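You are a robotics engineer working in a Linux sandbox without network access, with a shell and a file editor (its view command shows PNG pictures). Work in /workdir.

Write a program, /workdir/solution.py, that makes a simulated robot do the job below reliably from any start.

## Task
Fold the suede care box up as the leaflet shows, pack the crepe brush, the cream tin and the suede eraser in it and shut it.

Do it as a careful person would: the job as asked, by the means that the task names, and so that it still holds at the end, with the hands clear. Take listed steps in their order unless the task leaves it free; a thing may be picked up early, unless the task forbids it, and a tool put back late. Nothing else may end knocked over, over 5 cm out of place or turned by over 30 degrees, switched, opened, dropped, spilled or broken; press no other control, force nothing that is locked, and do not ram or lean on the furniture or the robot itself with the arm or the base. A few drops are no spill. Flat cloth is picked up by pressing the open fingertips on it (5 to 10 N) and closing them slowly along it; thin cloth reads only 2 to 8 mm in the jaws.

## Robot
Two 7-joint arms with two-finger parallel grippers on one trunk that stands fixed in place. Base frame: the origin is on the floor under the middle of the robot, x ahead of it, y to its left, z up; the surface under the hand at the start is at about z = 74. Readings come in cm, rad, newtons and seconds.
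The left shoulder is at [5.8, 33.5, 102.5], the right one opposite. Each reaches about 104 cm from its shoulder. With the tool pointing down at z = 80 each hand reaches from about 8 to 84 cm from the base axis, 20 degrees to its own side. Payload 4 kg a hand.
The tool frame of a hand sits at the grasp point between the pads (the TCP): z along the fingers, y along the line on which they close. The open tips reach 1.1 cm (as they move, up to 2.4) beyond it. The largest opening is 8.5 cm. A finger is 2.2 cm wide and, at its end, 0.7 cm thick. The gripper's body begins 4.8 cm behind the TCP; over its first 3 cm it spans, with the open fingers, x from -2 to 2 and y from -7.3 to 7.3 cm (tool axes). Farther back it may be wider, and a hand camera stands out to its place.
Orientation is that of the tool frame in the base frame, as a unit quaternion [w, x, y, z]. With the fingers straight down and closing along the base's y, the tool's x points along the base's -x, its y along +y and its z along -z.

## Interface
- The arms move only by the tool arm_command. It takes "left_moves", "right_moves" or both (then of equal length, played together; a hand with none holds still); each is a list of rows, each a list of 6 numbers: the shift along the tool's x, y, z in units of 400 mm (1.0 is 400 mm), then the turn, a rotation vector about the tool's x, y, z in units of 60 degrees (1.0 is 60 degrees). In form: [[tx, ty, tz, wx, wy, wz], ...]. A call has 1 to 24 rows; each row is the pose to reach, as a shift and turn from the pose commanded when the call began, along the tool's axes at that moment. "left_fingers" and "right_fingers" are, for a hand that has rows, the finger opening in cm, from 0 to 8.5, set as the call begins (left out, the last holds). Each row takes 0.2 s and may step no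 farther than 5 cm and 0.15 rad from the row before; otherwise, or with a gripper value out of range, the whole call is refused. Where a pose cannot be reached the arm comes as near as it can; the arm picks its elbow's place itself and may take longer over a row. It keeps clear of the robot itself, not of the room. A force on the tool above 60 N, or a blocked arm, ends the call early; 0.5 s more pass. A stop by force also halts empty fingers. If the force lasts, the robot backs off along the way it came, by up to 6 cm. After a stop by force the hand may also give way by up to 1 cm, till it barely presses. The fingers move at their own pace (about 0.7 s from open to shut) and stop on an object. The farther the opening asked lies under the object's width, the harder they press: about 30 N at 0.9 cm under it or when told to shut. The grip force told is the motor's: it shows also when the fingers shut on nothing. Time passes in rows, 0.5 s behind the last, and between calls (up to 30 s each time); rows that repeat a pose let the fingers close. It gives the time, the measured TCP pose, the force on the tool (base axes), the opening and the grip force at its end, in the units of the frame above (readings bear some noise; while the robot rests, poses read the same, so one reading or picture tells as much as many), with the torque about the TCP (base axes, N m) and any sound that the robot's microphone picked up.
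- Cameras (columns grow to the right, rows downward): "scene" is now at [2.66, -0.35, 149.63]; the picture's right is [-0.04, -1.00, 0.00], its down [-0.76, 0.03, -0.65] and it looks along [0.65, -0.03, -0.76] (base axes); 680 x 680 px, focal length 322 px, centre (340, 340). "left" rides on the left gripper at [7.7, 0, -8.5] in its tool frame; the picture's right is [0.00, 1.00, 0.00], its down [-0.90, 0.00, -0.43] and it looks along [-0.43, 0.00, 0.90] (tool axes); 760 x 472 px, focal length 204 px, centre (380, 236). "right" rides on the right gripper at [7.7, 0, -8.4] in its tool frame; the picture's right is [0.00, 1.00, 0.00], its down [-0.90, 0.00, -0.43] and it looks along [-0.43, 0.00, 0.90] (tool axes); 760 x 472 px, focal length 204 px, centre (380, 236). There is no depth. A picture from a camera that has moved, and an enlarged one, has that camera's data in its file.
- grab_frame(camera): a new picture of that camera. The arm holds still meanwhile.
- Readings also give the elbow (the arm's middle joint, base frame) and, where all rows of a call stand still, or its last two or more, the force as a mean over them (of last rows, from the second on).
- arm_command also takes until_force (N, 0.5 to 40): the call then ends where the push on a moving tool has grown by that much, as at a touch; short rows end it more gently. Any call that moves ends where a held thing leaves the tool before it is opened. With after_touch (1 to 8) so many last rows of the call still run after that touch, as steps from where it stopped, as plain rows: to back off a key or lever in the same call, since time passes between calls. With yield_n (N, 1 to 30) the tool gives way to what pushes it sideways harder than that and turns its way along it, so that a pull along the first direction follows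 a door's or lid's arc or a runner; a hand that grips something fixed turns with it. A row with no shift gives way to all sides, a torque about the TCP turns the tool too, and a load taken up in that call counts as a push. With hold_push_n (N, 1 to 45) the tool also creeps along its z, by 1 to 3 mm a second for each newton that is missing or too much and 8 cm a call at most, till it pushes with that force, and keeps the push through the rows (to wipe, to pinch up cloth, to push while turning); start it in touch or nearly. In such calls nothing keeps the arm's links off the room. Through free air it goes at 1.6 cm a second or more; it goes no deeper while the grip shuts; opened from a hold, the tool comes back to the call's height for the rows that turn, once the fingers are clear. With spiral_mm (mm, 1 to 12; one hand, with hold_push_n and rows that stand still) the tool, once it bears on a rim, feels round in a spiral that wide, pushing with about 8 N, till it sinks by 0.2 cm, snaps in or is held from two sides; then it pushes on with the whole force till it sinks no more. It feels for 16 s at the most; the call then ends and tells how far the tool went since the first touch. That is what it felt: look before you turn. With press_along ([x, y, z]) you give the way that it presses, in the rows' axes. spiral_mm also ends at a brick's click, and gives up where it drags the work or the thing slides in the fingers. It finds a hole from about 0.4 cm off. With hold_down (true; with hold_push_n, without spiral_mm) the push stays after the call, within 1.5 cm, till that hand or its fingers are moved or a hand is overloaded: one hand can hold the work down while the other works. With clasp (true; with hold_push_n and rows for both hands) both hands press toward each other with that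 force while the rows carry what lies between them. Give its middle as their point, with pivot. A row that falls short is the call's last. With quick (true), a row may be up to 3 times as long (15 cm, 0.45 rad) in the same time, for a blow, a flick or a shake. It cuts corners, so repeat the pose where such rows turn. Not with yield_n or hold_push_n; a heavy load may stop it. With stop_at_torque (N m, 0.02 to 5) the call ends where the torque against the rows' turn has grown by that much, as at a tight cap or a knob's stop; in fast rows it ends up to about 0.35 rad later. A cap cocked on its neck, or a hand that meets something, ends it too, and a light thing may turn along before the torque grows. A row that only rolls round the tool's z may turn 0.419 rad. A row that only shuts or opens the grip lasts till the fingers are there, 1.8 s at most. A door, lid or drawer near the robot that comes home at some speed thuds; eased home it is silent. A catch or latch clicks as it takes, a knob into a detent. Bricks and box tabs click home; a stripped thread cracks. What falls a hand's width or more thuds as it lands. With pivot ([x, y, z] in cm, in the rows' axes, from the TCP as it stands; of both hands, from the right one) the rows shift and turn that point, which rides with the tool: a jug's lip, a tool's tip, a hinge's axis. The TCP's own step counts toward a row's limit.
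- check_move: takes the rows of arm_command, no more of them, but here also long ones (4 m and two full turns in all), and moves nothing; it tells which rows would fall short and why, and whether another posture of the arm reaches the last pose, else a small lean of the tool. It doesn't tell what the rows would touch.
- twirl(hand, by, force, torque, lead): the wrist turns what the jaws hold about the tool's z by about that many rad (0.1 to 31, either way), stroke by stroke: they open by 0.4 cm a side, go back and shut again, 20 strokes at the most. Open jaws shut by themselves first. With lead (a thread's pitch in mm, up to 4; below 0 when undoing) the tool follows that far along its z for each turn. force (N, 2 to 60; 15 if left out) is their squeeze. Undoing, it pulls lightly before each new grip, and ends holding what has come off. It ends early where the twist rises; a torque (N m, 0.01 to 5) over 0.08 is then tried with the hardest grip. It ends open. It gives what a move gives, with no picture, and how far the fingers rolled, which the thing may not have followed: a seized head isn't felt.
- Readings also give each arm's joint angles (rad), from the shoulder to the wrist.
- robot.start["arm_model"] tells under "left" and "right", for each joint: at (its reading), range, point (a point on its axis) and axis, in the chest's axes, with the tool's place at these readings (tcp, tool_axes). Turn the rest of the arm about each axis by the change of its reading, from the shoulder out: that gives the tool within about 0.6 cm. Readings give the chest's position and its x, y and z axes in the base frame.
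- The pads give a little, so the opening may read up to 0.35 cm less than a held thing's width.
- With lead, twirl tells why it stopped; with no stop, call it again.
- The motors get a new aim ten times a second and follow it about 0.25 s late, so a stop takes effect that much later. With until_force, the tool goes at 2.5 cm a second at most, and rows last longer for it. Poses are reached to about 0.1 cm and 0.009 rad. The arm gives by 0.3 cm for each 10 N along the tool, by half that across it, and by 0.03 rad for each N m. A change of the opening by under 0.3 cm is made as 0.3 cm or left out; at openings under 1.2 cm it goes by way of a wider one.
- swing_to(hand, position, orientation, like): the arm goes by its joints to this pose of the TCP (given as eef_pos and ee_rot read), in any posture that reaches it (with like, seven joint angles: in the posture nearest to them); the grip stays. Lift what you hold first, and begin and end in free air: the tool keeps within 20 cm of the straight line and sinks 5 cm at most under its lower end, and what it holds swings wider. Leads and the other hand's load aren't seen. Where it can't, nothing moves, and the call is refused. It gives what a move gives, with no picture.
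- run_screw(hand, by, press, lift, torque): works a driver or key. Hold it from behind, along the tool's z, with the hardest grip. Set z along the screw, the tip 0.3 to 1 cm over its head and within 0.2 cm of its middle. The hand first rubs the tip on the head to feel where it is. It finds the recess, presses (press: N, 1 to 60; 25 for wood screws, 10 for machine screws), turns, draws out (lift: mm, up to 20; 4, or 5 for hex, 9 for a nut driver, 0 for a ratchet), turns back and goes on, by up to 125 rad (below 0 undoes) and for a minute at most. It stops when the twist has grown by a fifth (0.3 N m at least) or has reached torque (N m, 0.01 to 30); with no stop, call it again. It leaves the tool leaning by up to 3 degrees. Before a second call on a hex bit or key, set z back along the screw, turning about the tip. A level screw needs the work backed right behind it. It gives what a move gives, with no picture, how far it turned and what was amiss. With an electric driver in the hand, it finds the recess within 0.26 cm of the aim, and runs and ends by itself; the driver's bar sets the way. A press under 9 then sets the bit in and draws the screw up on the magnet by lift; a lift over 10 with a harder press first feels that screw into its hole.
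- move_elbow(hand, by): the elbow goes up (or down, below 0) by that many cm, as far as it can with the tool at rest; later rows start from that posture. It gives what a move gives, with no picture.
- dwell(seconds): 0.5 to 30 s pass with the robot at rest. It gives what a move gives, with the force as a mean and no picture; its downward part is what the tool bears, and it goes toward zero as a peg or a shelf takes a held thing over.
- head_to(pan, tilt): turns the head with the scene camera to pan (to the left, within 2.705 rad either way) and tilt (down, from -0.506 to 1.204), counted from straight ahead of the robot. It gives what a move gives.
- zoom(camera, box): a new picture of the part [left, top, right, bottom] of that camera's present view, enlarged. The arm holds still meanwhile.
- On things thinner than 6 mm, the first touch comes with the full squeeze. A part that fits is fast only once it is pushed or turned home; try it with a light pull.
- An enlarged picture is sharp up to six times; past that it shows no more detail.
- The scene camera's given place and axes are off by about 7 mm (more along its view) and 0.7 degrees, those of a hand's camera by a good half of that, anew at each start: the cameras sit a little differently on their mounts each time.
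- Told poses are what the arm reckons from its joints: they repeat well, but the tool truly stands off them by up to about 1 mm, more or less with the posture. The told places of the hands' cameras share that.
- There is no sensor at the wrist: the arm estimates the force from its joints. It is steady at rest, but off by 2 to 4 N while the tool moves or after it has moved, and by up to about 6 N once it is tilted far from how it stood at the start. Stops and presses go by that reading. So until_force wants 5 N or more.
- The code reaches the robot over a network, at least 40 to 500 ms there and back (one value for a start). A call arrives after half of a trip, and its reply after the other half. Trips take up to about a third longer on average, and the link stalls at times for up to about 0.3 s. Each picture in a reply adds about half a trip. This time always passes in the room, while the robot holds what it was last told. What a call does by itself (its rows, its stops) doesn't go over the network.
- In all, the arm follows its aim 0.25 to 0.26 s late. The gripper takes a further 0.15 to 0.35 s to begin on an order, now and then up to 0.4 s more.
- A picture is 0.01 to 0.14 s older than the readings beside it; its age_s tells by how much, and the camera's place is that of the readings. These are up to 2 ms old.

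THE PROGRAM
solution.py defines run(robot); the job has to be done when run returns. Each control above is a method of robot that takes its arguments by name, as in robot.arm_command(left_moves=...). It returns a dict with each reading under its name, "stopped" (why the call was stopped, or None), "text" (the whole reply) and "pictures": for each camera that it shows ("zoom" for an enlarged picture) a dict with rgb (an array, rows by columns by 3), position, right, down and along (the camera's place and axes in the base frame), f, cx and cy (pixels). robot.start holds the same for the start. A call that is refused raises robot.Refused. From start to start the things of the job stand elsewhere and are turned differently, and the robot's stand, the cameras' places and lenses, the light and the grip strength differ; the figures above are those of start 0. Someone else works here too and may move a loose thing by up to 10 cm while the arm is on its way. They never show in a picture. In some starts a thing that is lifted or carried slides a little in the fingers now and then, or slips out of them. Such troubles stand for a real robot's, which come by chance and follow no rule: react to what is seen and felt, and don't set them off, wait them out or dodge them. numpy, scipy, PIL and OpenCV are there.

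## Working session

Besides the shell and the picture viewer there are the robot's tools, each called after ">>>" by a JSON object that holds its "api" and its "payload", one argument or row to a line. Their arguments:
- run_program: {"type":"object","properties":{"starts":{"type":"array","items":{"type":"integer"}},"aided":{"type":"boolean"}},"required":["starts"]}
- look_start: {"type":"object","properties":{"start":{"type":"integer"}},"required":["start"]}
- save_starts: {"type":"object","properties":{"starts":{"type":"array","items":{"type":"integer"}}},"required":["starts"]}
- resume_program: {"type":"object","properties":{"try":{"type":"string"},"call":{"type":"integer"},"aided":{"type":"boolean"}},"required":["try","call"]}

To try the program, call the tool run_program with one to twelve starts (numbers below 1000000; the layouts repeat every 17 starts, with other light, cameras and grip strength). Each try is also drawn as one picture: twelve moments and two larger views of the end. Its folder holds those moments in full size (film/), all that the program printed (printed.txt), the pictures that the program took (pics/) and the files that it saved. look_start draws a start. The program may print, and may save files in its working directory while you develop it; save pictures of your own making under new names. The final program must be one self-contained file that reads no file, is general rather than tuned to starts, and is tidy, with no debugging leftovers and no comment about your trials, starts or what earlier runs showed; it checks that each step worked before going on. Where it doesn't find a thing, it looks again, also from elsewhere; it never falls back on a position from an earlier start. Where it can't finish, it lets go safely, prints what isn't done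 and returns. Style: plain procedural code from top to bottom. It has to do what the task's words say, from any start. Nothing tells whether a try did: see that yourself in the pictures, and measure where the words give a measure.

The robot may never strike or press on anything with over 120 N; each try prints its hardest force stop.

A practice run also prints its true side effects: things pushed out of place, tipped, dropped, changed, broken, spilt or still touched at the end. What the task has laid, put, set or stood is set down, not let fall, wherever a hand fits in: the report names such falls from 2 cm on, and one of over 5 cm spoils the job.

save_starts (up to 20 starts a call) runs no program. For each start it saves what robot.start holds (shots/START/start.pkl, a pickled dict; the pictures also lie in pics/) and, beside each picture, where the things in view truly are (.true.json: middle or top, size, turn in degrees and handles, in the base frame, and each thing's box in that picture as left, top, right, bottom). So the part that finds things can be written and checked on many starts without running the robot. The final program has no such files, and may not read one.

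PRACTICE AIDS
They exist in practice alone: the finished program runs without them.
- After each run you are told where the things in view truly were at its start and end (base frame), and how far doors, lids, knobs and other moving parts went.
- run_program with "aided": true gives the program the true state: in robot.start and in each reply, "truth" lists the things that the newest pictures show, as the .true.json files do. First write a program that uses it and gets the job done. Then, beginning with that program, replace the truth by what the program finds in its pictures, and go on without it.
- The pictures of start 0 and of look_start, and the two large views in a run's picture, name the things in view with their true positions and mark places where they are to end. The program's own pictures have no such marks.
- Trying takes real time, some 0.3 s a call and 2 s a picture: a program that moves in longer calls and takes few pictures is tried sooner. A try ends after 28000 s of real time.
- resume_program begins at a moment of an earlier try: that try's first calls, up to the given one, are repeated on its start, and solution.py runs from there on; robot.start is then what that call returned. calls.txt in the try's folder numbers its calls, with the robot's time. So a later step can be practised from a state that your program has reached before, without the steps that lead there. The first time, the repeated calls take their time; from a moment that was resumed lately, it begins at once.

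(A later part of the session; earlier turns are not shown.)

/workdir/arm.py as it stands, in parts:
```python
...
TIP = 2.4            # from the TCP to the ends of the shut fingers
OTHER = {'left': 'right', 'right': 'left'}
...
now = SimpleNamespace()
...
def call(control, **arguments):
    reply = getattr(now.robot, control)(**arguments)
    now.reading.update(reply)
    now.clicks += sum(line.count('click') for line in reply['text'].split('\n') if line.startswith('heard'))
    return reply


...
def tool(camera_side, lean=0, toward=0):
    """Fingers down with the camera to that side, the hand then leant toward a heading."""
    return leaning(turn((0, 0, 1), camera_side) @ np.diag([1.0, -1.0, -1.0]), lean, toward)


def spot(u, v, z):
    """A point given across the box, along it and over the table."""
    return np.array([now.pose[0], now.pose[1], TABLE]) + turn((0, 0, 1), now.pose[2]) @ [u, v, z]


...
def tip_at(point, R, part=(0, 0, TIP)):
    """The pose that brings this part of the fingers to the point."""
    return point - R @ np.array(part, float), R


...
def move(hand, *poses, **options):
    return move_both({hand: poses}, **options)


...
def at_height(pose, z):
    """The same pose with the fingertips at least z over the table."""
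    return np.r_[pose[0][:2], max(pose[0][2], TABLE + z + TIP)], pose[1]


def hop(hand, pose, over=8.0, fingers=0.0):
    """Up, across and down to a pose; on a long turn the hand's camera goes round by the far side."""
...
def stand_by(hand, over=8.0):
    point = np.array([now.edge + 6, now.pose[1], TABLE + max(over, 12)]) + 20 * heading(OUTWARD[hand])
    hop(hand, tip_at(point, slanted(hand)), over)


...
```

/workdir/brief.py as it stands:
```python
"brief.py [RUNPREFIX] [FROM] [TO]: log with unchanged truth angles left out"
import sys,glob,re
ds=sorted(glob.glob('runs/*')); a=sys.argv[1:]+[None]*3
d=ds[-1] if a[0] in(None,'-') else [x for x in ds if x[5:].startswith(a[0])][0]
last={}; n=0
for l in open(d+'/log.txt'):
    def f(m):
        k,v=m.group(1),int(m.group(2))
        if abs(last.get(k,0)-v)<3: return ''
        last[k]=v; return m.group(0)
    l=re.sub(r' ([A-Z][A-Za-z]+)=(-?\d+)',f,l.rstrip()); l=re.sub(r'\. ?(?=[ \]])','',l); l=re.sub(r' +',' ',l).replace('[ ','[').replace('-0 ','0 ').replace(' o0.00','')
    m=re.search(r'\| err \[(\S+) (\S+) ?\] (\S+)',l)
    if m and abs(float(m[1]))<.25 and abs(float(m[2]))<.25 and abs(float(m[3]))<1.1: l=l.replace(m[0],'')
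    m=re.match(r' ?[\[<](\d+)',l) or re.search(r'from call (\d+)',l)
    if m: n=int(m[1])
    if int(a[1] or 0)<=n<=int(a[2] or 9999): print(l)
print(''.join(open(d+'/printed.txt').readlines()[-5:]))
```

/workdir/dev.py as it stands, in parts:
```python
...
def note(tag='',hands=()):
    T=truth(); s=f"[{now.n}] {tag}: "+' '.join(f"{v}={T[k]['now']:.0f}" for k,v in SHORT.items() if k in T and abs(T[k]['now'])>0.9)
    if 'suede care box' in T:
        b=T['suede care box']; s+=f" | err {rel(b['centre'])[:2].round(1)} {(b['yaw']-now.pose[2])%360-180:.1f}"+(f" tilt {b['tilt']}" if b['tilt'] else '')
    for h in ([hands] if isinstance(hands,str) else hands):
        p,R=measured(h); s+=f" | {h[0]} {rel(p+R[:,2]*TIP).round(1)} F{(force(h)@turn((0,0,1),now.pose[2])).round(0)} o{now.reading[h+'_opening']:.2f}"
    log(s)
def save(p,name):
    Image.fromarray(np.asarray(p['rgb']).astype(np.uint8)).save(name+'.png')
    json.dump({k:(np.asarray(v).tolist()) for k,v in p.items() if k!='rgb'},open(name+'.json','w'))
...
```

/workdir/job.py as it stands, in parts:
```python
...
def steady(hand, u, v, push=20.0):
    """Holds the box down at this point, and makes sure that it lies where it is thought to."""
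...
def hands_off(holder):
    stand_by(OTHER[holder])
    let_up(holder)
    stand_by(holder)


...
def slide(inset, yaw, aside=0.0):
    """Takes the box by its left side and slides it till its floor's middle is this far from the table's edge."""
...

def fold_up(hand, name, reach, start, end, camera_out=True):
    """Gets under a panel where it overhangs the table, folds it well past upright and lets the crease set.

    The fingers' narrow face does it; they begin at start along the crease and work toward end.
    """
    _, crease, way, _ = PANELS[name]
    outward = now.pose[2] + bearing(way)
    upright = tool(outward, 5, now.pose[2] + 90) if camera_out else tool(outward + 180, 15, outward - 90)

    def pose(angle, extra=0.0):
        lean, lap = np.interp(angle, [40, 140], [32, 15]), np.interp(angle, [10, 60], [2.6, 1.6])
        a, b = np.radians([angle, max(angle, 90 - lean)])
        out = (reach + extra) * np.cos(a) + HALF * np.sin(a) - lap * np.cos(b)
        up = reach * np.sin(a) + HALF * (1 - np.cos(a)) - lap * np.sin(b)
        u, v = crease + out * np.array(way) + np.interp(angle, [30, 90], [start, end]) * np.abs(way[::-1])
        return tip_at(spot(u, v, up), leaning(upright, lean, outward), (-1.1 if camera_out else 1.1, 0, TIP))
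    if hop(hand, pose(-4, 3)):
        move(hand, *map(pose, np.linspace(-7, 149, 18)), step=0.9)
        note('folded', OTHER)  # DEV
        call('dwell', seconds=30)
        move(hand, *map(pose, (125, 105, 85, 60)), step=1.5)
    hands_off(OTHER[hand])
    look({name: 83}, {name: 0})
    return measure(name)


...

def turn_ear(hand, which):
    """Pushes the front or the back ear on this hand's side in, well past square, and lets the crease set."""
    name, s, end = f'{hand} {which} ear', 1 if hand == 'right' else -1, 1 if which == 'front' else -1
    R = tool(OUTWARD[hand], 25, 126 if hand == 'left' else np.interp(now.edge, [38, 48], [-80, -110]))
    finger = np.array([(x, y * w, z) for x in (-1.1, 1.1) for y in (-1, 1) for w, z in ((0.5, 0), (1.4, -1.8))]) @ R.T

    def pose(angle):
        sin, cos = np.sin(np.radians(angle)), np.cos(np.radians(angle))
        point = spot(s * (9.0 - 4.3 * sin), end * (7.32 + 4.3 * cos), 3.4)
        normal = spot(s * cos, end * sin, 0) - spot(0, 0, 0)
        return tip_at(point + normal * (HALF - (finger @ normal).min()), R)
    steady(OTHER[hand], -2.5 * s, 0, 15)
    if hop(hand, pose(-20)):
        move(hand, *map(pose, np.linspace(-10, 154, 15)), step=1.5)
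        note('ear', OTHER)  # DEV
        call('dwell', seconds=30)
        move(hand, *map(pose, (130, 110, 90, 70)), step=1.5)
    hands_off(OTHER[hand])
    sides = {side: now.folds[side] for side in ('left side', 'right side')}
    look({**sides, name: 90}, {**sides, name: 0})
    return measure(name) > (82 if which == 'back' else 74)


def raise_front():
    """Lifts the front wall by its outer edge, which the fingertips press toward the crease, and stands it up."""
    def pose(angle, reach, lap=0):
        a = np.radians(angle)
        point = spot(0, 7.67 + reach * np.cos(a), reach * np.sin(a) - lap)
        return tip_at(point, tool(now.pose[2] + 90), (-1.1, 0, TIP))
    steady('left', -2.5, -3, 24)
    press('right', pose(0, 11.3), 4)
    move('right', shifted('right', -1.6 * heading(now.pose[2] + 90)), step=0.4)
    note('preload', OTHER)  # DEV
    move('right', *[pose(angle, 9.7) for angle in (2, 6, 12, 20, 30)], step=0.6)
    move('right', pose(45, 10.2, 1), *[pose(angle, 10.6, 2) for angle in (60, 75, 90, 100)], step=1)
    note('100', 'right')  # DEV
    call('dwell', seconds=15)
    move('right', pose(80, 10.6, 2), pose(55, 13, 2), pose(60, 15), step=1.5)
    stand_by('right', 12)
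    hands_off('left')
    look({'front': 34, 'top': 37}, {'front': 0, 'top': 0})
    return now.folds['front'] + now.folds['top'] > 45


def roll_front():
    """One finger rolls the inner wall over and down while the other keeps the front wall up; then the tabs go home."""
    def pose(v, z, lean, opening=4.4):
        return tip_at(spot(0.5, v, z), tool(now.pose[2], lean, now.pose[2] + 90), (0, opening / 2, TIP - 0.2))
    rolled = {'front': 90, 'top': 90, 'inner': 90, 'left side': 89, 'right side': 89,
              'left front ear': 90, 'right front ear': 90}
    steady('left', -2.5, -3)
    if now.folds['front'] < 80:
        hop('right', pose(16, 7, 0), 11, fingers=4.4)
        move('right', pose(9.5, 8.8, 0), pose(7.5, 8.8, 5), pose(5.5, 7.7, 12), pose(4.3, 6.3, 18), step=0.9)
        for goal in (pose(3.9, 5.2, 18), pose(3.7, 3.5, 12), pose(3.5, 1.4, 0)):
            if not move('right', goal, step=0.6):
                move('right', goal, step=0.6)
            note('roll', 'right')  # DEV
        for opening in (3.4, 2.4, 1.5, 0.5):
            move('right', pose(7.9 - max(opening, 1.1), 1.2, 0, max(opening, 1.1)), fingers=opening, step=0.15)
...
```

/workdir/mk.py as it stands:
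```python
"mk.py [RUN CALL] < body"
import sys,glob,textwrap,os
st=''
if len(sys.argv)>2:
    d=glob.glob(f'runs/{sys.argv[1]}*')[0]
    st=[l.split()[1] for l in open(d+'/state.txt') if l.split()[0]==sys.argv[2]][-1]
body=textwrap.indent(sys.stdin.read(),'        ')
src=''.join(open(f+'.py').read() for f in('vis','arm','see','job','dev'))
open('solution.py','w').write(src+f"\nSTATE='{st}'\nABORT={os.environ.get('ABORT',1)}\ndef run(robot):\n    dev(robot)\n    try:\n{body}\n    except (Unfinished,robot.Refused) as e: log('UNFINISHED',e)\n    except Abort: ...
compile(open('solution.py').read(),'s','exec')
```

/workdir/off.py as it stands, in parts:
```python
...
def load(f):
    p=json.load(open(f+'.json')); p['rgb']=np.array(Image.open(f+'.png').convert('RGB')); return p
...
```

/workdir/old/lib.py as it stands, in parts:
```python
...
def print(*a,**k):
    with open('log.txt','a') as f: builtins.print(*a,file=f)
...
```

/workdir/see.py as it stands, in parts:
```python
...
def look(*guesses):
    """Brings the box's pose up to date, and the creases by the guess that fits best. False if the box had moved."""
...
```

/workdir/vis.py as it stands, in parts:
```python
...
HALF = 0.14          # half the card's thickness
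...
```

View /workdir/v/a.png

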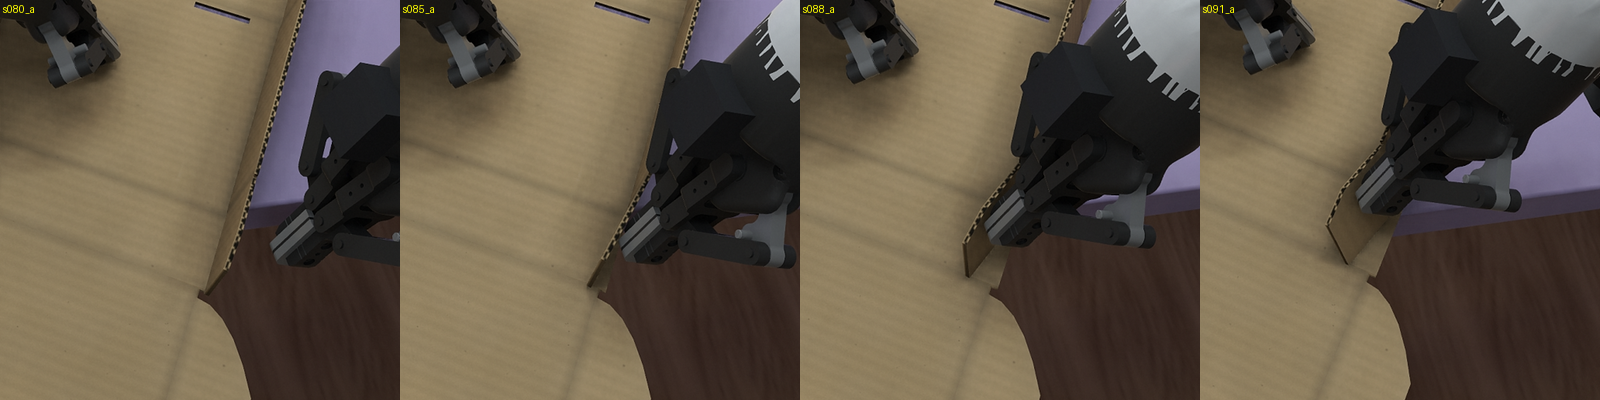

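```bash
cd /workdir && ls pics v old; ls runs/00[1-3]*/ | head -40; grep -l "ear:" runs/*/log.txt
```

```text
old:
job_sidebar.py
job_v1.py
lib.py
prim.py

pics:

v:
a.png
all.png
b.png
c.png
runs/002_start2/:
blank.json
blank.png
calls.txt
film
film.png
leaf.json
leaf.png
pics
printed.txt
solution.py

runs/003_start2/:
blank.json
blank.png
calls.txt
film
film.png
leaf.json
leaf.png
leafh.json
leafh.png
leafz.json
leafz.png
pics
printed.txt
solution.py
top0.json
top0.png
top1.json
top1.png
top2.json
top2.png
runs/005_start2/log.txt
runs/021_start2/log.txt
runs/023_start2/log.txt
runs/024_start2/log.txt
runs/028_start2/log.txt
runs/033_start2/log.txt
runs/039_start3/log.txt
```

View /workdir/runs/003_start2/leafz.png

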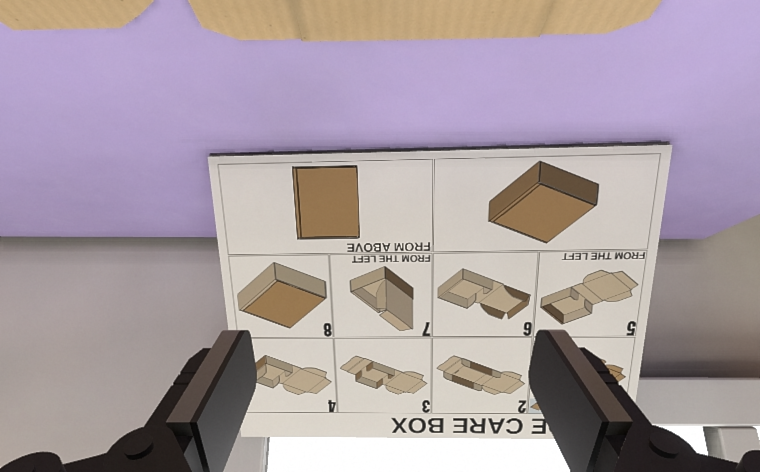

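```bash
cd /workdir && grep -h "ear" runs/005*/log.txt runs/021*/log.txt runs/023*/log.txt| cut -c1-170 | head -24; grep -n "def turn_ear" -A16 runs/028*/solution.py
```

```text
[4] near:  | box [0.  0.  0.1] -178.0 t0 | l [-0.    4.11  2.1 ] F[ 3. -0. -1.] o0.0 | r [-15.49  -3.95   1.  ] F[0. 1. 2.] o0.0
[27] near:  | box [-0.  -0.1  0.2] 180.0 t0
[45] ear 135: Sf=2.4 | box [-0.1  0.   0.1] 180.0 t0 | r [ 4.75 -5.16  3.09] F[ 3. -3.  1.] o0.0
[49] ear 135: Sf=2.4 | box [-0.1  0.   0.1] 180.0 t0 | r [-4.74 -5.13  3.18] F[ 1. -1.  0.] o0.0
[53] back ears: Sf=2.4 | box [-0.   0.   0.2] 180.0 t0
[60] ear 135: Sf=2.4 | box [0.1 0.1 0.1] 180.0 t0 | l [4.67 5.19 3.24] F[-0. -1. -3.] o0.0
[64] ear 135: Sf=2.4 | box [0.1 0.1 0.1] 180.0 t0 | l [-4.69  5.17  3.19] F[ 2. -2. -0.] o0.0
[68] front ears: Sf=2.4 | box [0.  0.  0.2] 180.0 t0
[33] near: Sn=0.9 | box [-0.  -0.   0.2] 179.0 t0
[73] near wing: Sn=0.8 | box [0.  0.  0.2] 173.0 t0
444:def turn_ear(hand, end):
445-    """Pushes the front (1) or back (-1) ear on this hand's side in, well past square."""
446-    s = 1 if hand == 'right' else -1
447-    R = tool(OUTWARD[hand], 20, 1.3 * OUTWARD[hand])
448-    finger = np.array([(x, y * w, z) for x in (-1.1, 1.1) for y in (-1, 1) for w, z in ((0.5, 0), (1.4, -1.8))]) @ R.T
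449-
450-    def pose(angle):
451-        sin, cos = np.sin(np.radians(angle)), np.cos(np.radians(angle))
452-        point = spot(s * (9.0 - 4.3 * sin), end * (7.32 + 4.3 * cos), 3.4)
453-        normal = spot(s * cos, end * sin, 0) - spot(0, 0, 0)
454-        return tip_at(point + normal * (HALF - (finger @ normal).min()), R)
455-    hop(hand, pose(-20))
456-    move(hand, *[pose(angle) for angle in np.linspace(-10, 138, 14)], step=1.5)
457-    note('ear')  # DEV
458-    call('dwell', seconds=10)
459-    move(hand, *[pose(angle) for angle in (115, 90, 65)], step=1.5)
460-    now.folds[hand + (' front ear' if end > 0 else ' back ear')] = 75.0
```

```bash
cd /workdir && python3 - <<'E'
s=open('job.py').read()
a=s.index("def turn_ear"); b=s.index("    if hop(hand, pose(-20)):")
s=s[:a]+'''def turn_ear(hand, which):
    """Pushes the front or the back ear on this hand's side in, well past square, and lets the crease set.

    The push begins low down, so that the ear bends and its side does not lean over with it.
    """
    name, s, end = f'{hand} {which} ear', 1 if hand == 'right' else -1, 1 if which == 'front' else -1
    face(hand)
    steady(OTHER[hand], -2.5 * s, 0, 15)
    outward = now.pose[2] + 90 - 90 * s
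    R = tool(outward, 25, outward)
    finger = np.array([(x, y * w, z) for x in (-1.1, 1.1) for y in (-1, 1) for w, z in ((0.5, 0), (1.4, -1.8))]) @ R.T

    def pose(angle):
        sin, cos = np.sin(np.radians(angle)), np.cos(np.radians(angle))
        reach, height = np.interp(angle, [35, 95], [4.9, 4.3]), np.interp(angle, [35, 95], [1.2, 3.4])
        point = spot(s * (9.0 - reach * sin), end * (7.32 + reach * cos), height)
        normal = spot(s * cos, end * sin, 0) - spot(0, 0, 0)
        return tip_at(point + normal * (HALF - (finger @ normal).min()), R)
'''+s[b:]
s=s.replace('''def fold_up(hand, name''','''def face(hand):
    """Turns the box to where this hand has most room to work on the walls."""
    slide(max(54.5 - now.edge, 8.4), -120 if hand == 'right' else -72)


def fold_up(hand, name''')
s=s.replace("""    steady('left', -2.5, -3, 24)""","""    face('right')
    steady('left', -2.5, -3, 24)""")
open('job.py','w').write(s)
E
echo 'steps(3)' | python3 mk.py 038 74
```

```text
(no output)
```

>>> {"api": "resume_program", "payload": {
  "try": "038_start3",
  "call": 74,
  "aided": true
}}

```text
start 3: the program ran to its end; ended at 795 s after 189 calls; force stops 1, the hardest at 60 N; side effects: care box lid is still touched; picture: runs/041_start3/film.png
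truly, at the start (base frame, cm): suede care box middle [63.2, -21.4, 74.1], turned 168.0 degrees; crepe brush middle [49.4, 13.2, 75.3], turned -159.0 degrees; suede care box inside top [63.2, -21.5, 74.3], turned 168.0 degrees; cream tin middle [62.3, 4.0, 75.1], turned 90.0 degrees; suede eraser middle [51.6, 1.5, 74.9], turned -59.0 degrees; suede care box lid middle [59.1, -40.8, 74.1], turned to 0.0 degrees (shut 90.0, open 0.0); suede care box right lid wing middle [49.1, -39.0, 74.1], turned to 0.0 degrees (shut 90.0, open 0.0); suede care box back wall middle [61.1, -31.4, 74.1], turned to -0.0 degrees (shut 90.0, open 0.0); suede care box right back ear middle [50.2, -29.0, 74.1], turned to 0.0 degrees (shut 90.0, open 0.0); suede care box lid flap middle [57.1, -49.9, 74.1], turned to 0.0 degrees (shut 90.0, open 0.0); suede care box left lid wing middle [68.9, -43.3, 74.1], turned to 0.0 degrees (shut 90.0, open 0.0); suede care box left back ear middle [72.1, -33.7, 74.1], turned to 0.0 degrees (shut 90.0, open 0.0); suede care box right side middle [52.3, -19.0, 74.1], turned to -0.0 degrees (shut 90.0, open 0.0); suede care box left side middle [74.2, -23.7, 74.1], turned to -0.0 degrees (shut 90.0, open 0.0); suede care box front wall middle [65.4, -11.4, 74.1], turned to -0.0 degrees (shut 90.0, open 0.0); suede care box right front ear middle [54.4, -9.0, 74.1], turned to -0.0 degrees (shut 90.0, open 0.0)
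truly, at the end (base frame, cm): suede care box middle [58.8, -24.2, 74.2], turned 90.0 degrees; crepe brush middle [49.4, 13.2, 75.3], turned -159.0 degrees; suede care box inside top [58.6, -24.2, 74.3], turned 90.0 degrees; cream tin middle [62.3, 4.0, 75.1], turned 90.0 degrees; suede eraser middle [51.6, 1.5, 74.9], turned -59.0 degrees; suede care box lid middle [38.9, -24.2, 74.1], turned to -0.0 degrees (shut 90.0, open 0.0); suede care box right lid wing middle [38.5, -16.0, 76.1], turned to 90.0 degrees (shut 90.0, open 0.0); suede care box left lid wing middle [38.6, -34.4, 74.2], turned to 0.1 degrees (shut 90.0, open 0.0); suede care box lid flap middle [31.6, -24.2, 76.3], turned to 86.2 degrees (shut 90.0, open 0.0); suede care box back wall middle [48.6, -24.2, 74.2], turned to -0.0 degrees (shut 90.0, open 0.0); suede care box right back ear middle [51.2, -18.3, 76.7], turned to 85.0 degrees (shut 90.0, open 0.0); suede care box left back ear middle [51.3, -30.0, 76.8], turned to 86.7 degrees (shut 90.0, open 0.0); suede care box right side middle [58.8, -15.5, 76.7], turned to 89.3 degrees (shut 90.0, open 0.0); suede care box left side middle [58.8, -32.9, 76.7], turned to 88.8 degrees (shut 90.0, open 0.0); suede care box inner wall middle [65.8, -24.1, 76.8], turned to 97.6 degrees (shut 90.0, open 0.0); suede care box wall top middle [66.1, -24.1, 79.3], turned to 81.5 degrees (shut 90.0, open 0.0)
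truly, parts that move: suede care box lid turns from 90 (shut) to 0 (open) degrees: 0 at the start, -0.7 to 0 on the way, -0 at the end; suede care box right lid wing turns from 90 (shut) to 0 (open) degrees: 0 at the start, 0 to 150.3 on the way, 90 at the end; suede care box back wall turns from 90 (shut) to 0 (open) degrees: -0 at the start, -0.1 to 0.6 on the way, -0 at the end; suede care box right back ear turns from 90 (shut) to 0 (open) degrees: 0 at the start, -0.6 to 143.1 on the way, 85 at the end; suede care box lid flap turns from 90 (shut) to 0 (open) degrees: 0 at the start, 0 to 144.3 on the way, 86.2 at the end; suede care box left lid wing turns from 90 (shut) to 0 (open) degrees: 0 at the start, 0 to 0.1 on the way, 0.1 at the end; suede care box left back ear turns from 90 (shut) to 0 (open) degrees: 0 at the start, -0.2 to 148.3 on the way, 86.7 at the end; suede care box right side turns from 90 (shut) to 0 (open) degrees: -0 at the start, -0 to 89.9 on the way, 89.3 at the end
```

```bash
cd /workdir && python3 brief.py
```

```text
## 3 turn the right back ear in (from call 74)
[84] look 1.00 d[-0.3 -0.4 -0.7] : SL=82 SR=83 
[88] look 0.98 d[0 0 0] : 
[90] ear: SR=75 BER=148  | l [-1.5 0.4 0.8] F[-2 0 13] | r [5.2 -4.4 3.3] F[0 0 0]
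[96] look 1.00 d[0 0 0.1] ls=83 rs=75 rbe=90: BER=87 
 right back ear 85 (0.31/0.018)
## 4 turn the right front ear in (from call 96)
[100] look 1.00 d[0 -0.1 -0] : 
[102] ear: FER=145  | l [-1.5 0.4 0.8] F[-2 -1 13] | r [5.1 4.5 3.4] F[0 0 1]
[108] look 1.00 d[0 0 -0] ls=83 rs=76 rfe=92: FER=87 
 right front ear 89 (0.27/0.018)
## 5 turn the left back ear in (from call 108)
[118] look 1.00 d[-0.2 -0.5 -0.6] : 
[122] look 1.00 d[0 0 -0.1] : 
[124] ear: SL=78 BEL=142  | l [-5 -4.7 3.2] F[0 0 -0] | r [1.8 0.3 0.8] F[-1 0 14]
[130] look 1.00 d[0 -0.1 -0.1] ls=85 rs=77 lbe=90: BEL=85 
 left back ear 87 (0.34/0.016)
## 6 turn the left front ear in (from call 130)
[134] look 1.00 d[0 0 0.2] : 
[136] ear: SL=75 FEL=144  | l [-5 4.4 3.1] F[0 2 -1] | r [1.8 0.2 0.8] F[-1 -1 15]
[142] look 1.00 d[0 -0.1 -0.2] ls=87 rs=77 lfe=90: FEL=86 
 left front ear 79 (0.31/0.016)
## 7 fold the front wall up (from call 142)
[152] look 0.92 d[0 -0.4 -0.1] : SL=83 
[157] look 0.99 d[0.1 0 -0.2] : 
[160] preload:  | l [-1.6 -2.6 0.7] F[-3 -1 23] | r [0.3 19.4 0] F[-1 10 1]
[162] 100: WT=3  | r [0.2 7 8.3] F[-1 -1 -0]
[169] look 0.91 d[-0.1 0 0.1] front=-1 top=3: 
## 7 fold the front wall up (from call 169) RETRY
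[174] look 0.97 d[0.1 -0.1 -0.1] : | err [-0.3 -0] -0.7
[177] preload:  | l [-1.6 -2.7 0.8] F[-2 0 20] | r [0.3 19.3 0] F[-1 9 2]
[179] 100: FW=62 WT=67 IW=10  | r [0.1 7.1 8.3] F[1 0 2]
[186] look 0.92 d[-0.2 0.1 -0.1] front=30 top=43: IW=1 
## 8 roll the inner wall over and seat its tabs (from call 186)
[190] look 0.98 d[0 0 -0.1] : FW=34 WT=38 
[195] roll: SL=88 SR=88 FEL=97 FER=108 FW=86 WT=83 IW=13  | r [0.6 6 4.3] F[2 -1 5] o4.51
[196] roll: SR=92 WT=88  | r [0.6 6.1 3.9] F[2 -2 20] o4.73
[197] roll: SR=88 FEL=89 FER=89 WT=78 IW=57  | r [0.7 5.8 1] F[1 -4 -1] o4.44
 <198> stopped in row 4 (right hand): the held thing left the tool; the commanded pose is now the measured one
[201] pinched: FW=90 WT=70 IW=108  | r [0.6 7.4 1.1] F[1 0 -1] o1.13
 <206> heard: click, click
[207] seat: WT=82 IW=98  | r [0.5 7.1 5.4] F[3 -3 20]
[212] look 1.00 d[0.2 0 0.5] : 
## 9 fold the lid flap up (from call 212)
[222] look 1.00 d[-0.1 -0.1 0] : 
[226] look 1.00 d[0 0 0.1] : 
[228] folded: Flap=144  | l [-3 -26 1.5] F[-2 -3 2] | r [2.5 -18.1 0.8] F[0 -1 18]
[234] look 1.00 d[0 0 -0.1] flap=83: Flap=86 
 flap 87 (0.36/0.014)
## 10 fold the left wing up (from call 234)
[244] look 1.00 d[0.1 -0.1 0.5] : 
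[248] look 0.98 d[0 0 0.1] : 
[250] folded: WL=150  | l [-7.1 -21 1.3] F[-4 2 1] | r [1.1 -18.8 0.8] F[1 0 19]
[256] look 1.00 d[0 -0.2 -0.2] lw=80: WL=90 
 left wing 90 (0.41/0.013)
## 11 fold the right wing up (from call 256)
[261] look 0.99 d[0 0 0.4] : 
 <262> stopped in row 11 (right hand): the force on the tool passed its limit at 60 N (the readings are from after the stop); the commanded pose is now the measured one
[263] abort:  | l [-1.1 -18.8 0.8] F[-3 2 1] | r [15 -23.2 -2.9] F[0 -1 0]
```

```bash
cd /workdir && python3 - <<'E'
from PIL import Image
import glob
a=Image.open(glob.glob('runs/041*/s263*png')[0]).convert('RGB'); b=Image.open(sorted(glob.glob('runs/041*/film/*'))[-1]).convert('RGB')
print(a.size,b.size)
W=Image.new('RGB',(a.width+b.width,max(a.height,b.height))); W.paste(a,(0,0)); W.paste(b,(a.width,0)); W.save('v/a.png')
E
grep -n "def fold_up" -A24 old/job_v1.py; grep -n "wing" old/job_v1.py; grep survey runs/03[4-8]*/log.txt
```

```text
(680, 680) (640, 400)
48:def fold_up(hand, name, reach, start, end, camera_out=True, wait=30):
49-    """Gets under a panel where it overhangs the table, folds it well past upright and lets the crease set."""
50-    def pose(angle, extra=0):
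51-        return behind(name, reach + extra, np.interp(angle, [30, 90], [start, end]), angle,
52-                      np.interp(angle, [40, 140], [32, 15]), camera_out, np.interp(angle, [10, 60], [2.6, 1.6]))
53-    hop(hand, pose(-4, 3))
54-    free = force(hand)
55-    move(hand, *[pose(angle) for angle in np.linspace(-7, 146, 18)], step=0.9)
56-    note(f'folded {(force(hand) - free).round(1)}')  # DEV
57-    call('dwell', seconds=wait)
58-    move(hand, *[pose(angle) for angle in (125, 105, 85, 60)], step=1.5)
59-    now.folds[name] = 80.0
60-
61-
62-def turn_ear(hand, end):
63-    """Pushes the front (1) or back (-1) ear on this hand's side in, well past square."""
64-    s = 1 if hand == 'right' else -1
65-    R = tool(OUTWARD[hand], 20, 1.3 * OUTWARD[hand])
66-    finger = np.array([(x, y * w, z) for x in (-1.1, 1.1) for y in (-1, 1) for w, z in ((0.5, 0), (1.4, -1.8))]) @ R.T
67-
68-    def pose(angle):
69-        sin, cos = np.sin(np.radians(angle)), np.cos(np.radians(angle))
70-        point = spot(s * (9.0 - 4.3 * sin), end * (7.32 + 4.3 * cos), 3.4)
71-        normal = spot(s * cos, end * sin, 0) - spot(0, 0, 0)
72-        return tip_at(point + normal * (HALF - (finger @ normal).min()), R)
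167:        fold_up(hand, hand + ' wing', 4.35, -23.2, -21)
runs/037_start3/log.txt:[13] survey 1.77 0.99 1.00 E37.9 [ 63.18 -21.45 -11.67]:  | err [0.  0.1] -0.3
```

View /workdir/v/a.png

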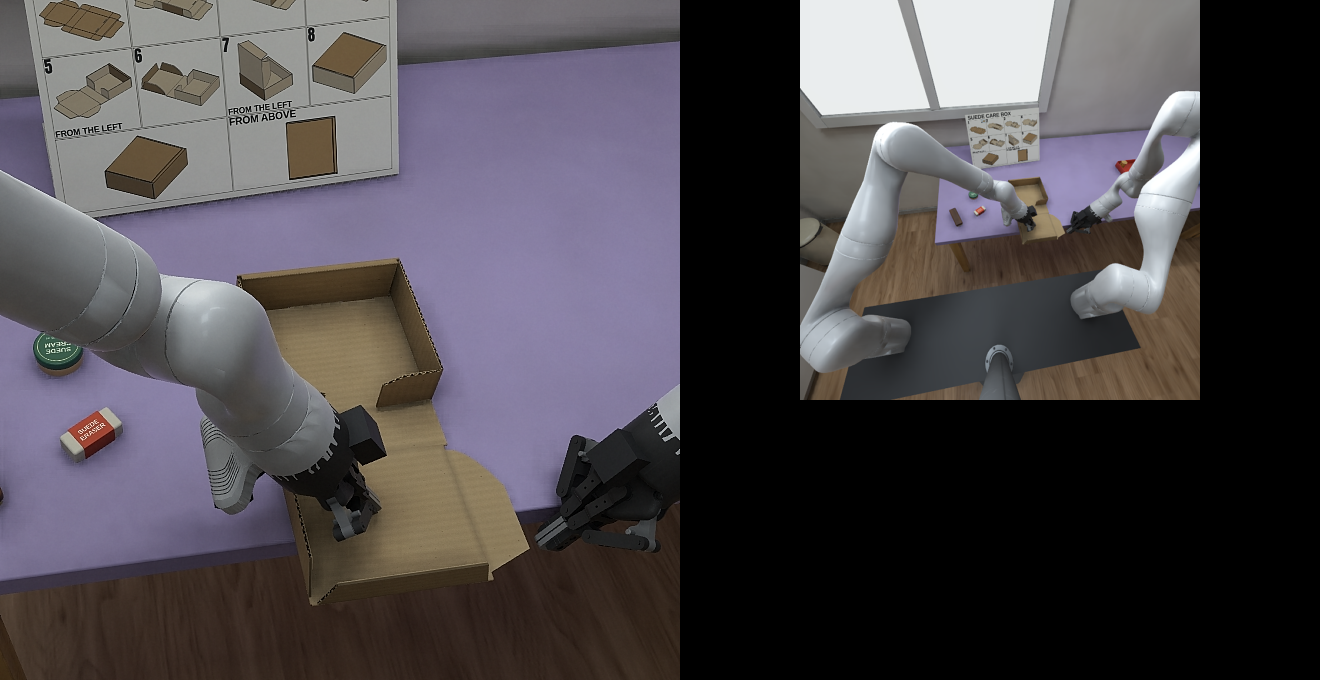

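```bash
cd /workdir && python3 - <<'E'
import json,glob
for s in range(17):
    T={}
    for f in glob.glob(f'shots/{s}/pics/*.true.json'):
        d=json.load(open(f)); d=d if isinstance(d,list) else d.get('things',d)
        for t in d: T[t['name']]=t
    o=''
    for n,t in T.items():
        if n.startswith('suede care box '): continue
        c=t.get('centre') or t.get('top')
        o+=f" {n.split()[-1]}({c[0]:.0f},{c[1]:.0f}"+(f",{t['yaw']:.0f}" if n.split()[-1] in('box','brush','eraser') else '')+")"
    print(s,o)
E
```

```text
0  box(64,-15,179) brush(80,19,26) tin(75,9) eraser(64,21,-138)
1  box(62,-25,178) brush(73,2,-142) tin(87,11) eraser(53,-1,-130)
2  box(63,-14,-178) brush(66,25,-1) tin(63,12) eraser(53,10,9)
3  box(63,-21,168) brush(49,13,-159) tin(62,4) eraser(52,2,-59)
4  box(62,-9,157) brush(89,11,163) tin(68,25) eraser(54,20,46)
5  box(70,-15,148) brush(70,25,-11) tin(54,21) eraser(58,3,80)
6  box(58,-2,167) brush(75,19,-165) tin(68,30) eraser(82,-2,172)
7  box(64,-6,165) brush(91,24,52) tin(78,17) eraser(68,21,151)
8  box(66,-26,166) brush(65,3,103) tin(52,4) eraser(57,15,-91)
9  box(61,-16,-178) brush(84,2,105) tin(69,26) eraser(53,19,-159)
10  box(64,-10,169) brush(50,14,157) tin(65,15) eraser(56,27,47)
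11  box(65,-22,-157) brush(86,10,164) tin(68,19) eraser(62,8,-145)
12  box(64,4,179) brush(80,34,84) tin(71,31) eraser(63,28,-54)
13  box(58,-24,-179) brush(55,3,91) tin(83,6) eraser(64,5,-16)
14  box(65,-18,148) brush(72,14,-38) tin(81,22) eraser(53,25,104)
15  box(65,-24,175) brush(89,15,-110) tin(66,-1) eraser(60,8,-31)
16  box(66,-23,-159) brush(73,4,167) tin(67,17) eraser(58,10,78)
```

View /workdir/v/all.png

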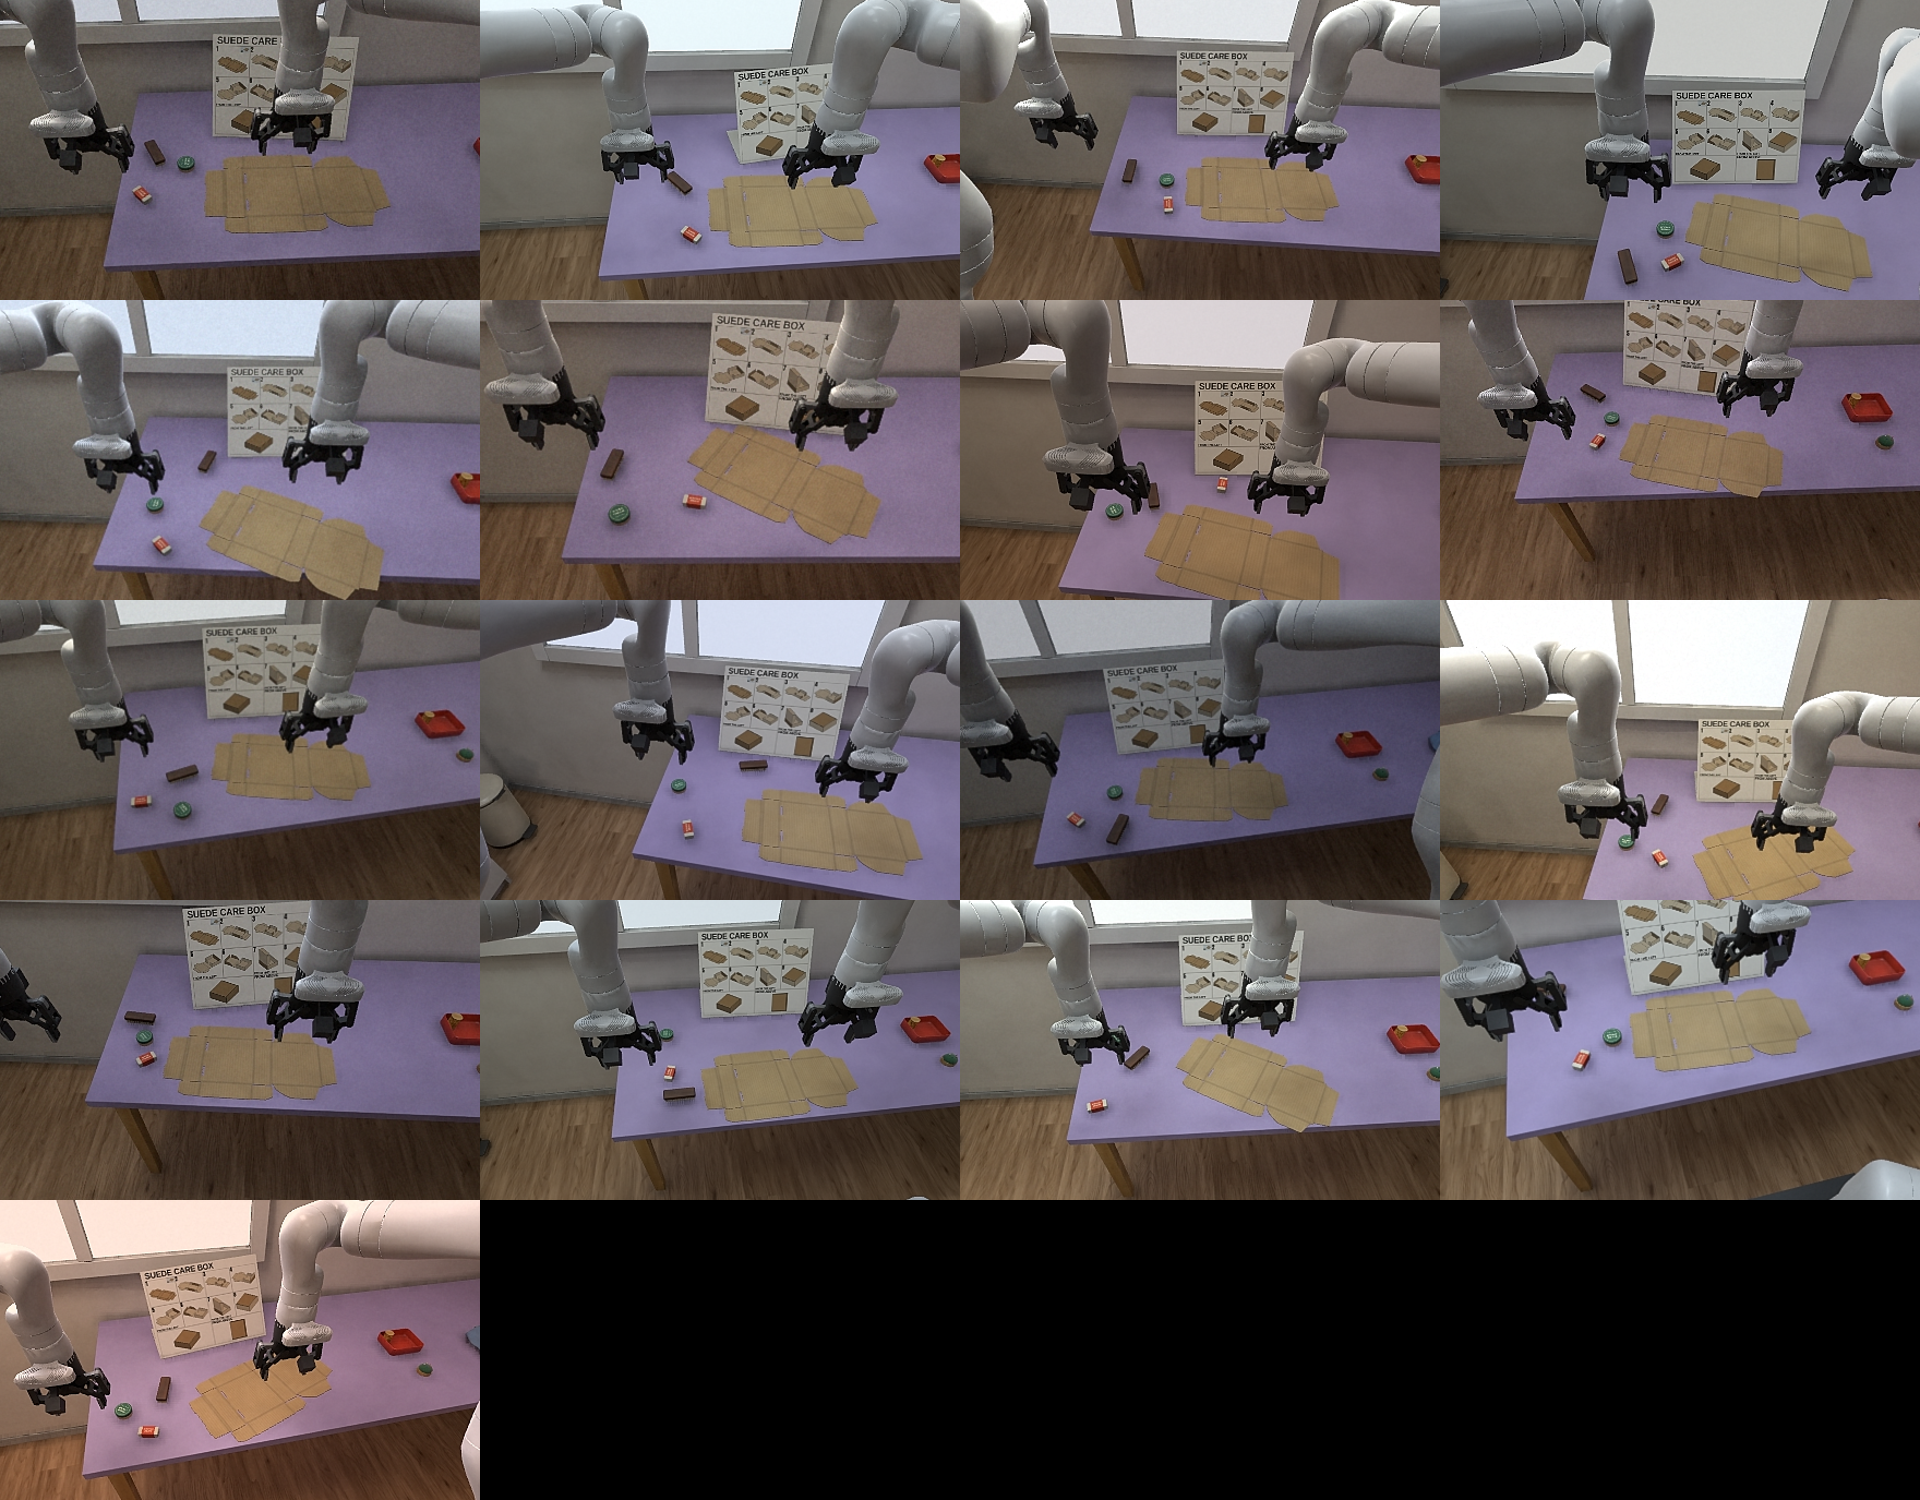

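```bash
cd /workdir && python3 - <<'E'
s=open('job.py').read()
a=s.index("def raise_front"); b=s.index("def roll_front")
s=s[:a]+'''def raise_front():
    """Lifts the front wall by its overhanging edge, which the fingers press toward the crease, and stands it up."""
    def pose(angle, reach, lap=1.5):
        a = np.radians(angle)
        point = spot(-3, 7.67 + reach * np.cos(a), reach * np.sin(a) - lap)
        return tip_at(point, tool(now.pose[2] + 90), (-1.1, 0, TIP))
    slide(9, 30)
    steady('right', -2.5, -2.5, 24)
    if hop('left', pose(0, 12.5)):
        move('left', pose(0, 9.9), step=0.4)
        note('preload', OTHER)  # DEV
        move('left', *[pose(angle, 9.7) for angle in (6, 12, 20, 30)], step=0.6)
        note('30', OTHER)  # DEV
        move('left', pose(45, 10.2), *[pose(angle, 10.6, 2) for angle in (60, 75, 90, 100)], step=1)
        note('100', OTHER)  # DEV
        call('dwell', seconds=15)
        move('left', pose(80, 10.6, 2), pose(55, 13, 2), pose(60, 15, 0), step=1.5)
    stand_by('left', 12)
    hands_off('right')
    look({'front': 34, 'top': 37}, {'front': 0, 'top': 0})
    return now.folds['front'] + now.folds['top'] > 45


'''+s[b:]
s=s.replace("""    steady('left', -2.5, -3)
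    if now.folds['front'] < 80""","""    face('right')
    steady('left', -2.5, -3)
    if now.folds['front'] < 80""")
s=s.replace("""    upright = tool(outward, 5, now.pose[2] + 90) if camera_out else tool(outward + 180, 15, outward - 90)
""","""    tilt = 7 if 'wing' in name else -5
    upright = tool(outward, tilt, now.pose[2] - 90) if camera_out else tool(outward + 180, 15, outward - 90)
""")
s=s.replace("np.interp(angle, [40, 140], [32, 15])","np.interp(angle, [40, 140], [30, 15])")
s=s.replace("""    if hop(hand, pose(-4, 3)):
        move(hand, *map(pose, np.linspace(-7, 149, 18)), step=0.9)""","""    if hop(hand, at_height(pose(-4, 3), 0.5)) and move(hand, pose(-4, 3), step=0.8):
        move(hand, *map(pose, np.linspace(-6, 149, 18)), step=0.9)""")
s=s.replace("    if hop('left', pose(0, 12.5)):","    if hop('left', pose(0, 12.5, -1)) and move('left', pose(0, 12.5), step=0.8):")
open('job.py','w').write(s)
E
echo 'steps(7)' | python3 mk.py 041 142
```

```text
(no output)
```

>>> {"api": "resume_program", "payload": {
  "try": "041_start3",
  "call": 142,
  "aided": true
}}

```text
start 3: the program ran to its end; ended at 762 s after 158 calls; force stops 0; side effects: none; picture: runs/042_start3/film.png
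truly, at the start (base frame, cm): suede care box middle [63.2, -21.4, 74.1], turned 168.0 degrees; crepe brush middle [49.4, 13.2, 75.3], turned -159.0 degrees; suede care box inside top [63.2, -21.5, 74.3], turned 168.0 degrees; cream tin middle [62.3, 4.0, 75.1], turned 90.0 degrees; suede eraser middle [51.6, 1.5, 74.9], turned -59.0 degrees; suede care box lid middle [59.1, -40.8, 74.1], turned to 0.0 degrees (shut 90.0, open 0.0); suede care box right lid wing middle [49.1, -39.0, 74.1], turned to 0.0 degrees (shut 90.0, open 0.0); suede care box back wall middle [61.1, -31.4, 74.1], turned to -0.0 degrees (shut 90.0, open 0.0); suede care box right back ear middle [50.2, -29.0, 74.1], turned to 0.0 degrees (shut 90.0, open 0.0); suede care box lid flap middle [57.1, -49.9, 74.1], turned to 0.0 degrees (shut 90.0, open 0.0); suede care box left lid wing middle [68.9, -43.3, 74.1], turned to 0.0 degrees (shut 90.0, open 0.0); suede care box left back ear middle [72.1, -33.7, 74.1], turned to 0.0 degrees (shut 90.0, open 0.0); suede care box right side middle [52.3, -19.0, 74.1], turned to -0.0 degrees (shut 90.0, open 0.0); suede care box left side middle [74.2, -23.7, 74.1], turned to -0.0 degrees (shut 90.0, open 0.0); suede care box front wall middle [65.4, -11.4, 74.1], turned to -0.0 degrees (shut 90.0, open 0.0); suede care box right front ear middle [54.4, -9.0, 74.1], turned to -0.0 degrees (shut 90.0, open 0.0)
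truly, at the end (base frame, cm): suede care box middle [54.6, -24.1, 74.2], turned 60.0 degrees; crepe brush middle [49.4, 13.2, 75.3], turned -159.0 degrees; suede care box inside top [54.4, -24.0, 74.3], turned 60.0 degrees; cream tin middle [62.3, 4.0, 75.1], turned 90.0 degrees; suede eraser middle [51.6, 1.5, 74.9], turned -59.0 degrees; suede care box right lid wing middle [42.3, -5.1, 74.2], turned to 0.2 degrees (shut 90.0, open 0.0); suede care box right back ear middle [51.2, -14.8, 77.2], turned to 83.8 degrees (shut 90.0, open 0.0); suede care box left side middle [50.0, -31.9, 76.7], turned to 81.3 degrees (shut 90.0, open 0.0); suede care box lid middle [37.4, -14.0, 74.1], turned to -0.0 degrees (shut 90.0, open 0.0); suede care box lid flap middle [29.4, -9.4, 74.1], turned to -0.0 degrees (shut 90.0, open 0.0); suede care box back wall middle [45.8, -18.9, 74.2], turned to 0.0 degrees (shut 90.0, open 0.0); suede care box left front ear middle [57.9, -33.2, 77.1], turned to 86.7 degrees (shut 90.0, open 0.0); suede care box left back ear middle [45.0, -25.7, 77.1], turned to 86.5 degrees (shut 90.0, open 0.0); suede care box right side middle [59.2, -16.3, 76.7], turned to 80.0 degrees (shut 90.0, open 0.0); suede care box left lid wing middle [32.0, -22.6, 74.2], turned to 0.3 degrees (shut 90.0, open 0.0); suede care box inner wall middle [63.8, -29.5, 79.2], turned to 48.1 degrees (shut 90.0, open 0.0)
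truly, parts that move: suede care box lid turns from 90 (shut) to 0 (open) degrees: 0 at the start, -0.7 to 0 on the way, -0 at the end; suede care box right lid wing turns from 90 (shut) to 0 (open) degrees: 0 at the start, 0 to 0.3 on the way, 0.2 at the end; suede care box back wall turns from 90 (shut) to 0 (open) degrees: -0 at the start, -0.1 to 0.3 on the way, 0 at the end; suede care box right back ear turns from 90 (shut) to 0 (open) degrees: 0 at the start, -0.6 to 143.1 on the way, 83.8 at the end; suede care box lid flap turns from 90 (shut) to 0 (open) degrees: 0 at the start, 0 to 0 on the way, -0 at the end; suede care box left lid wing turns from 90 (shut) to 0 (open) degrees: 0 at the start, 0 to 0.3 on the way, 0.3 at the end; suede care box left back ear turns from 90 (shut) to 0 (open) degrees: 0 at the start, -0.2 to 148.3 on the way, 86.5 at the end; suede care box right side turns from 90 (shut) to 0 (open) degrees: -0 at the start, -0 to 92.1 on the way, 80 at the end
```

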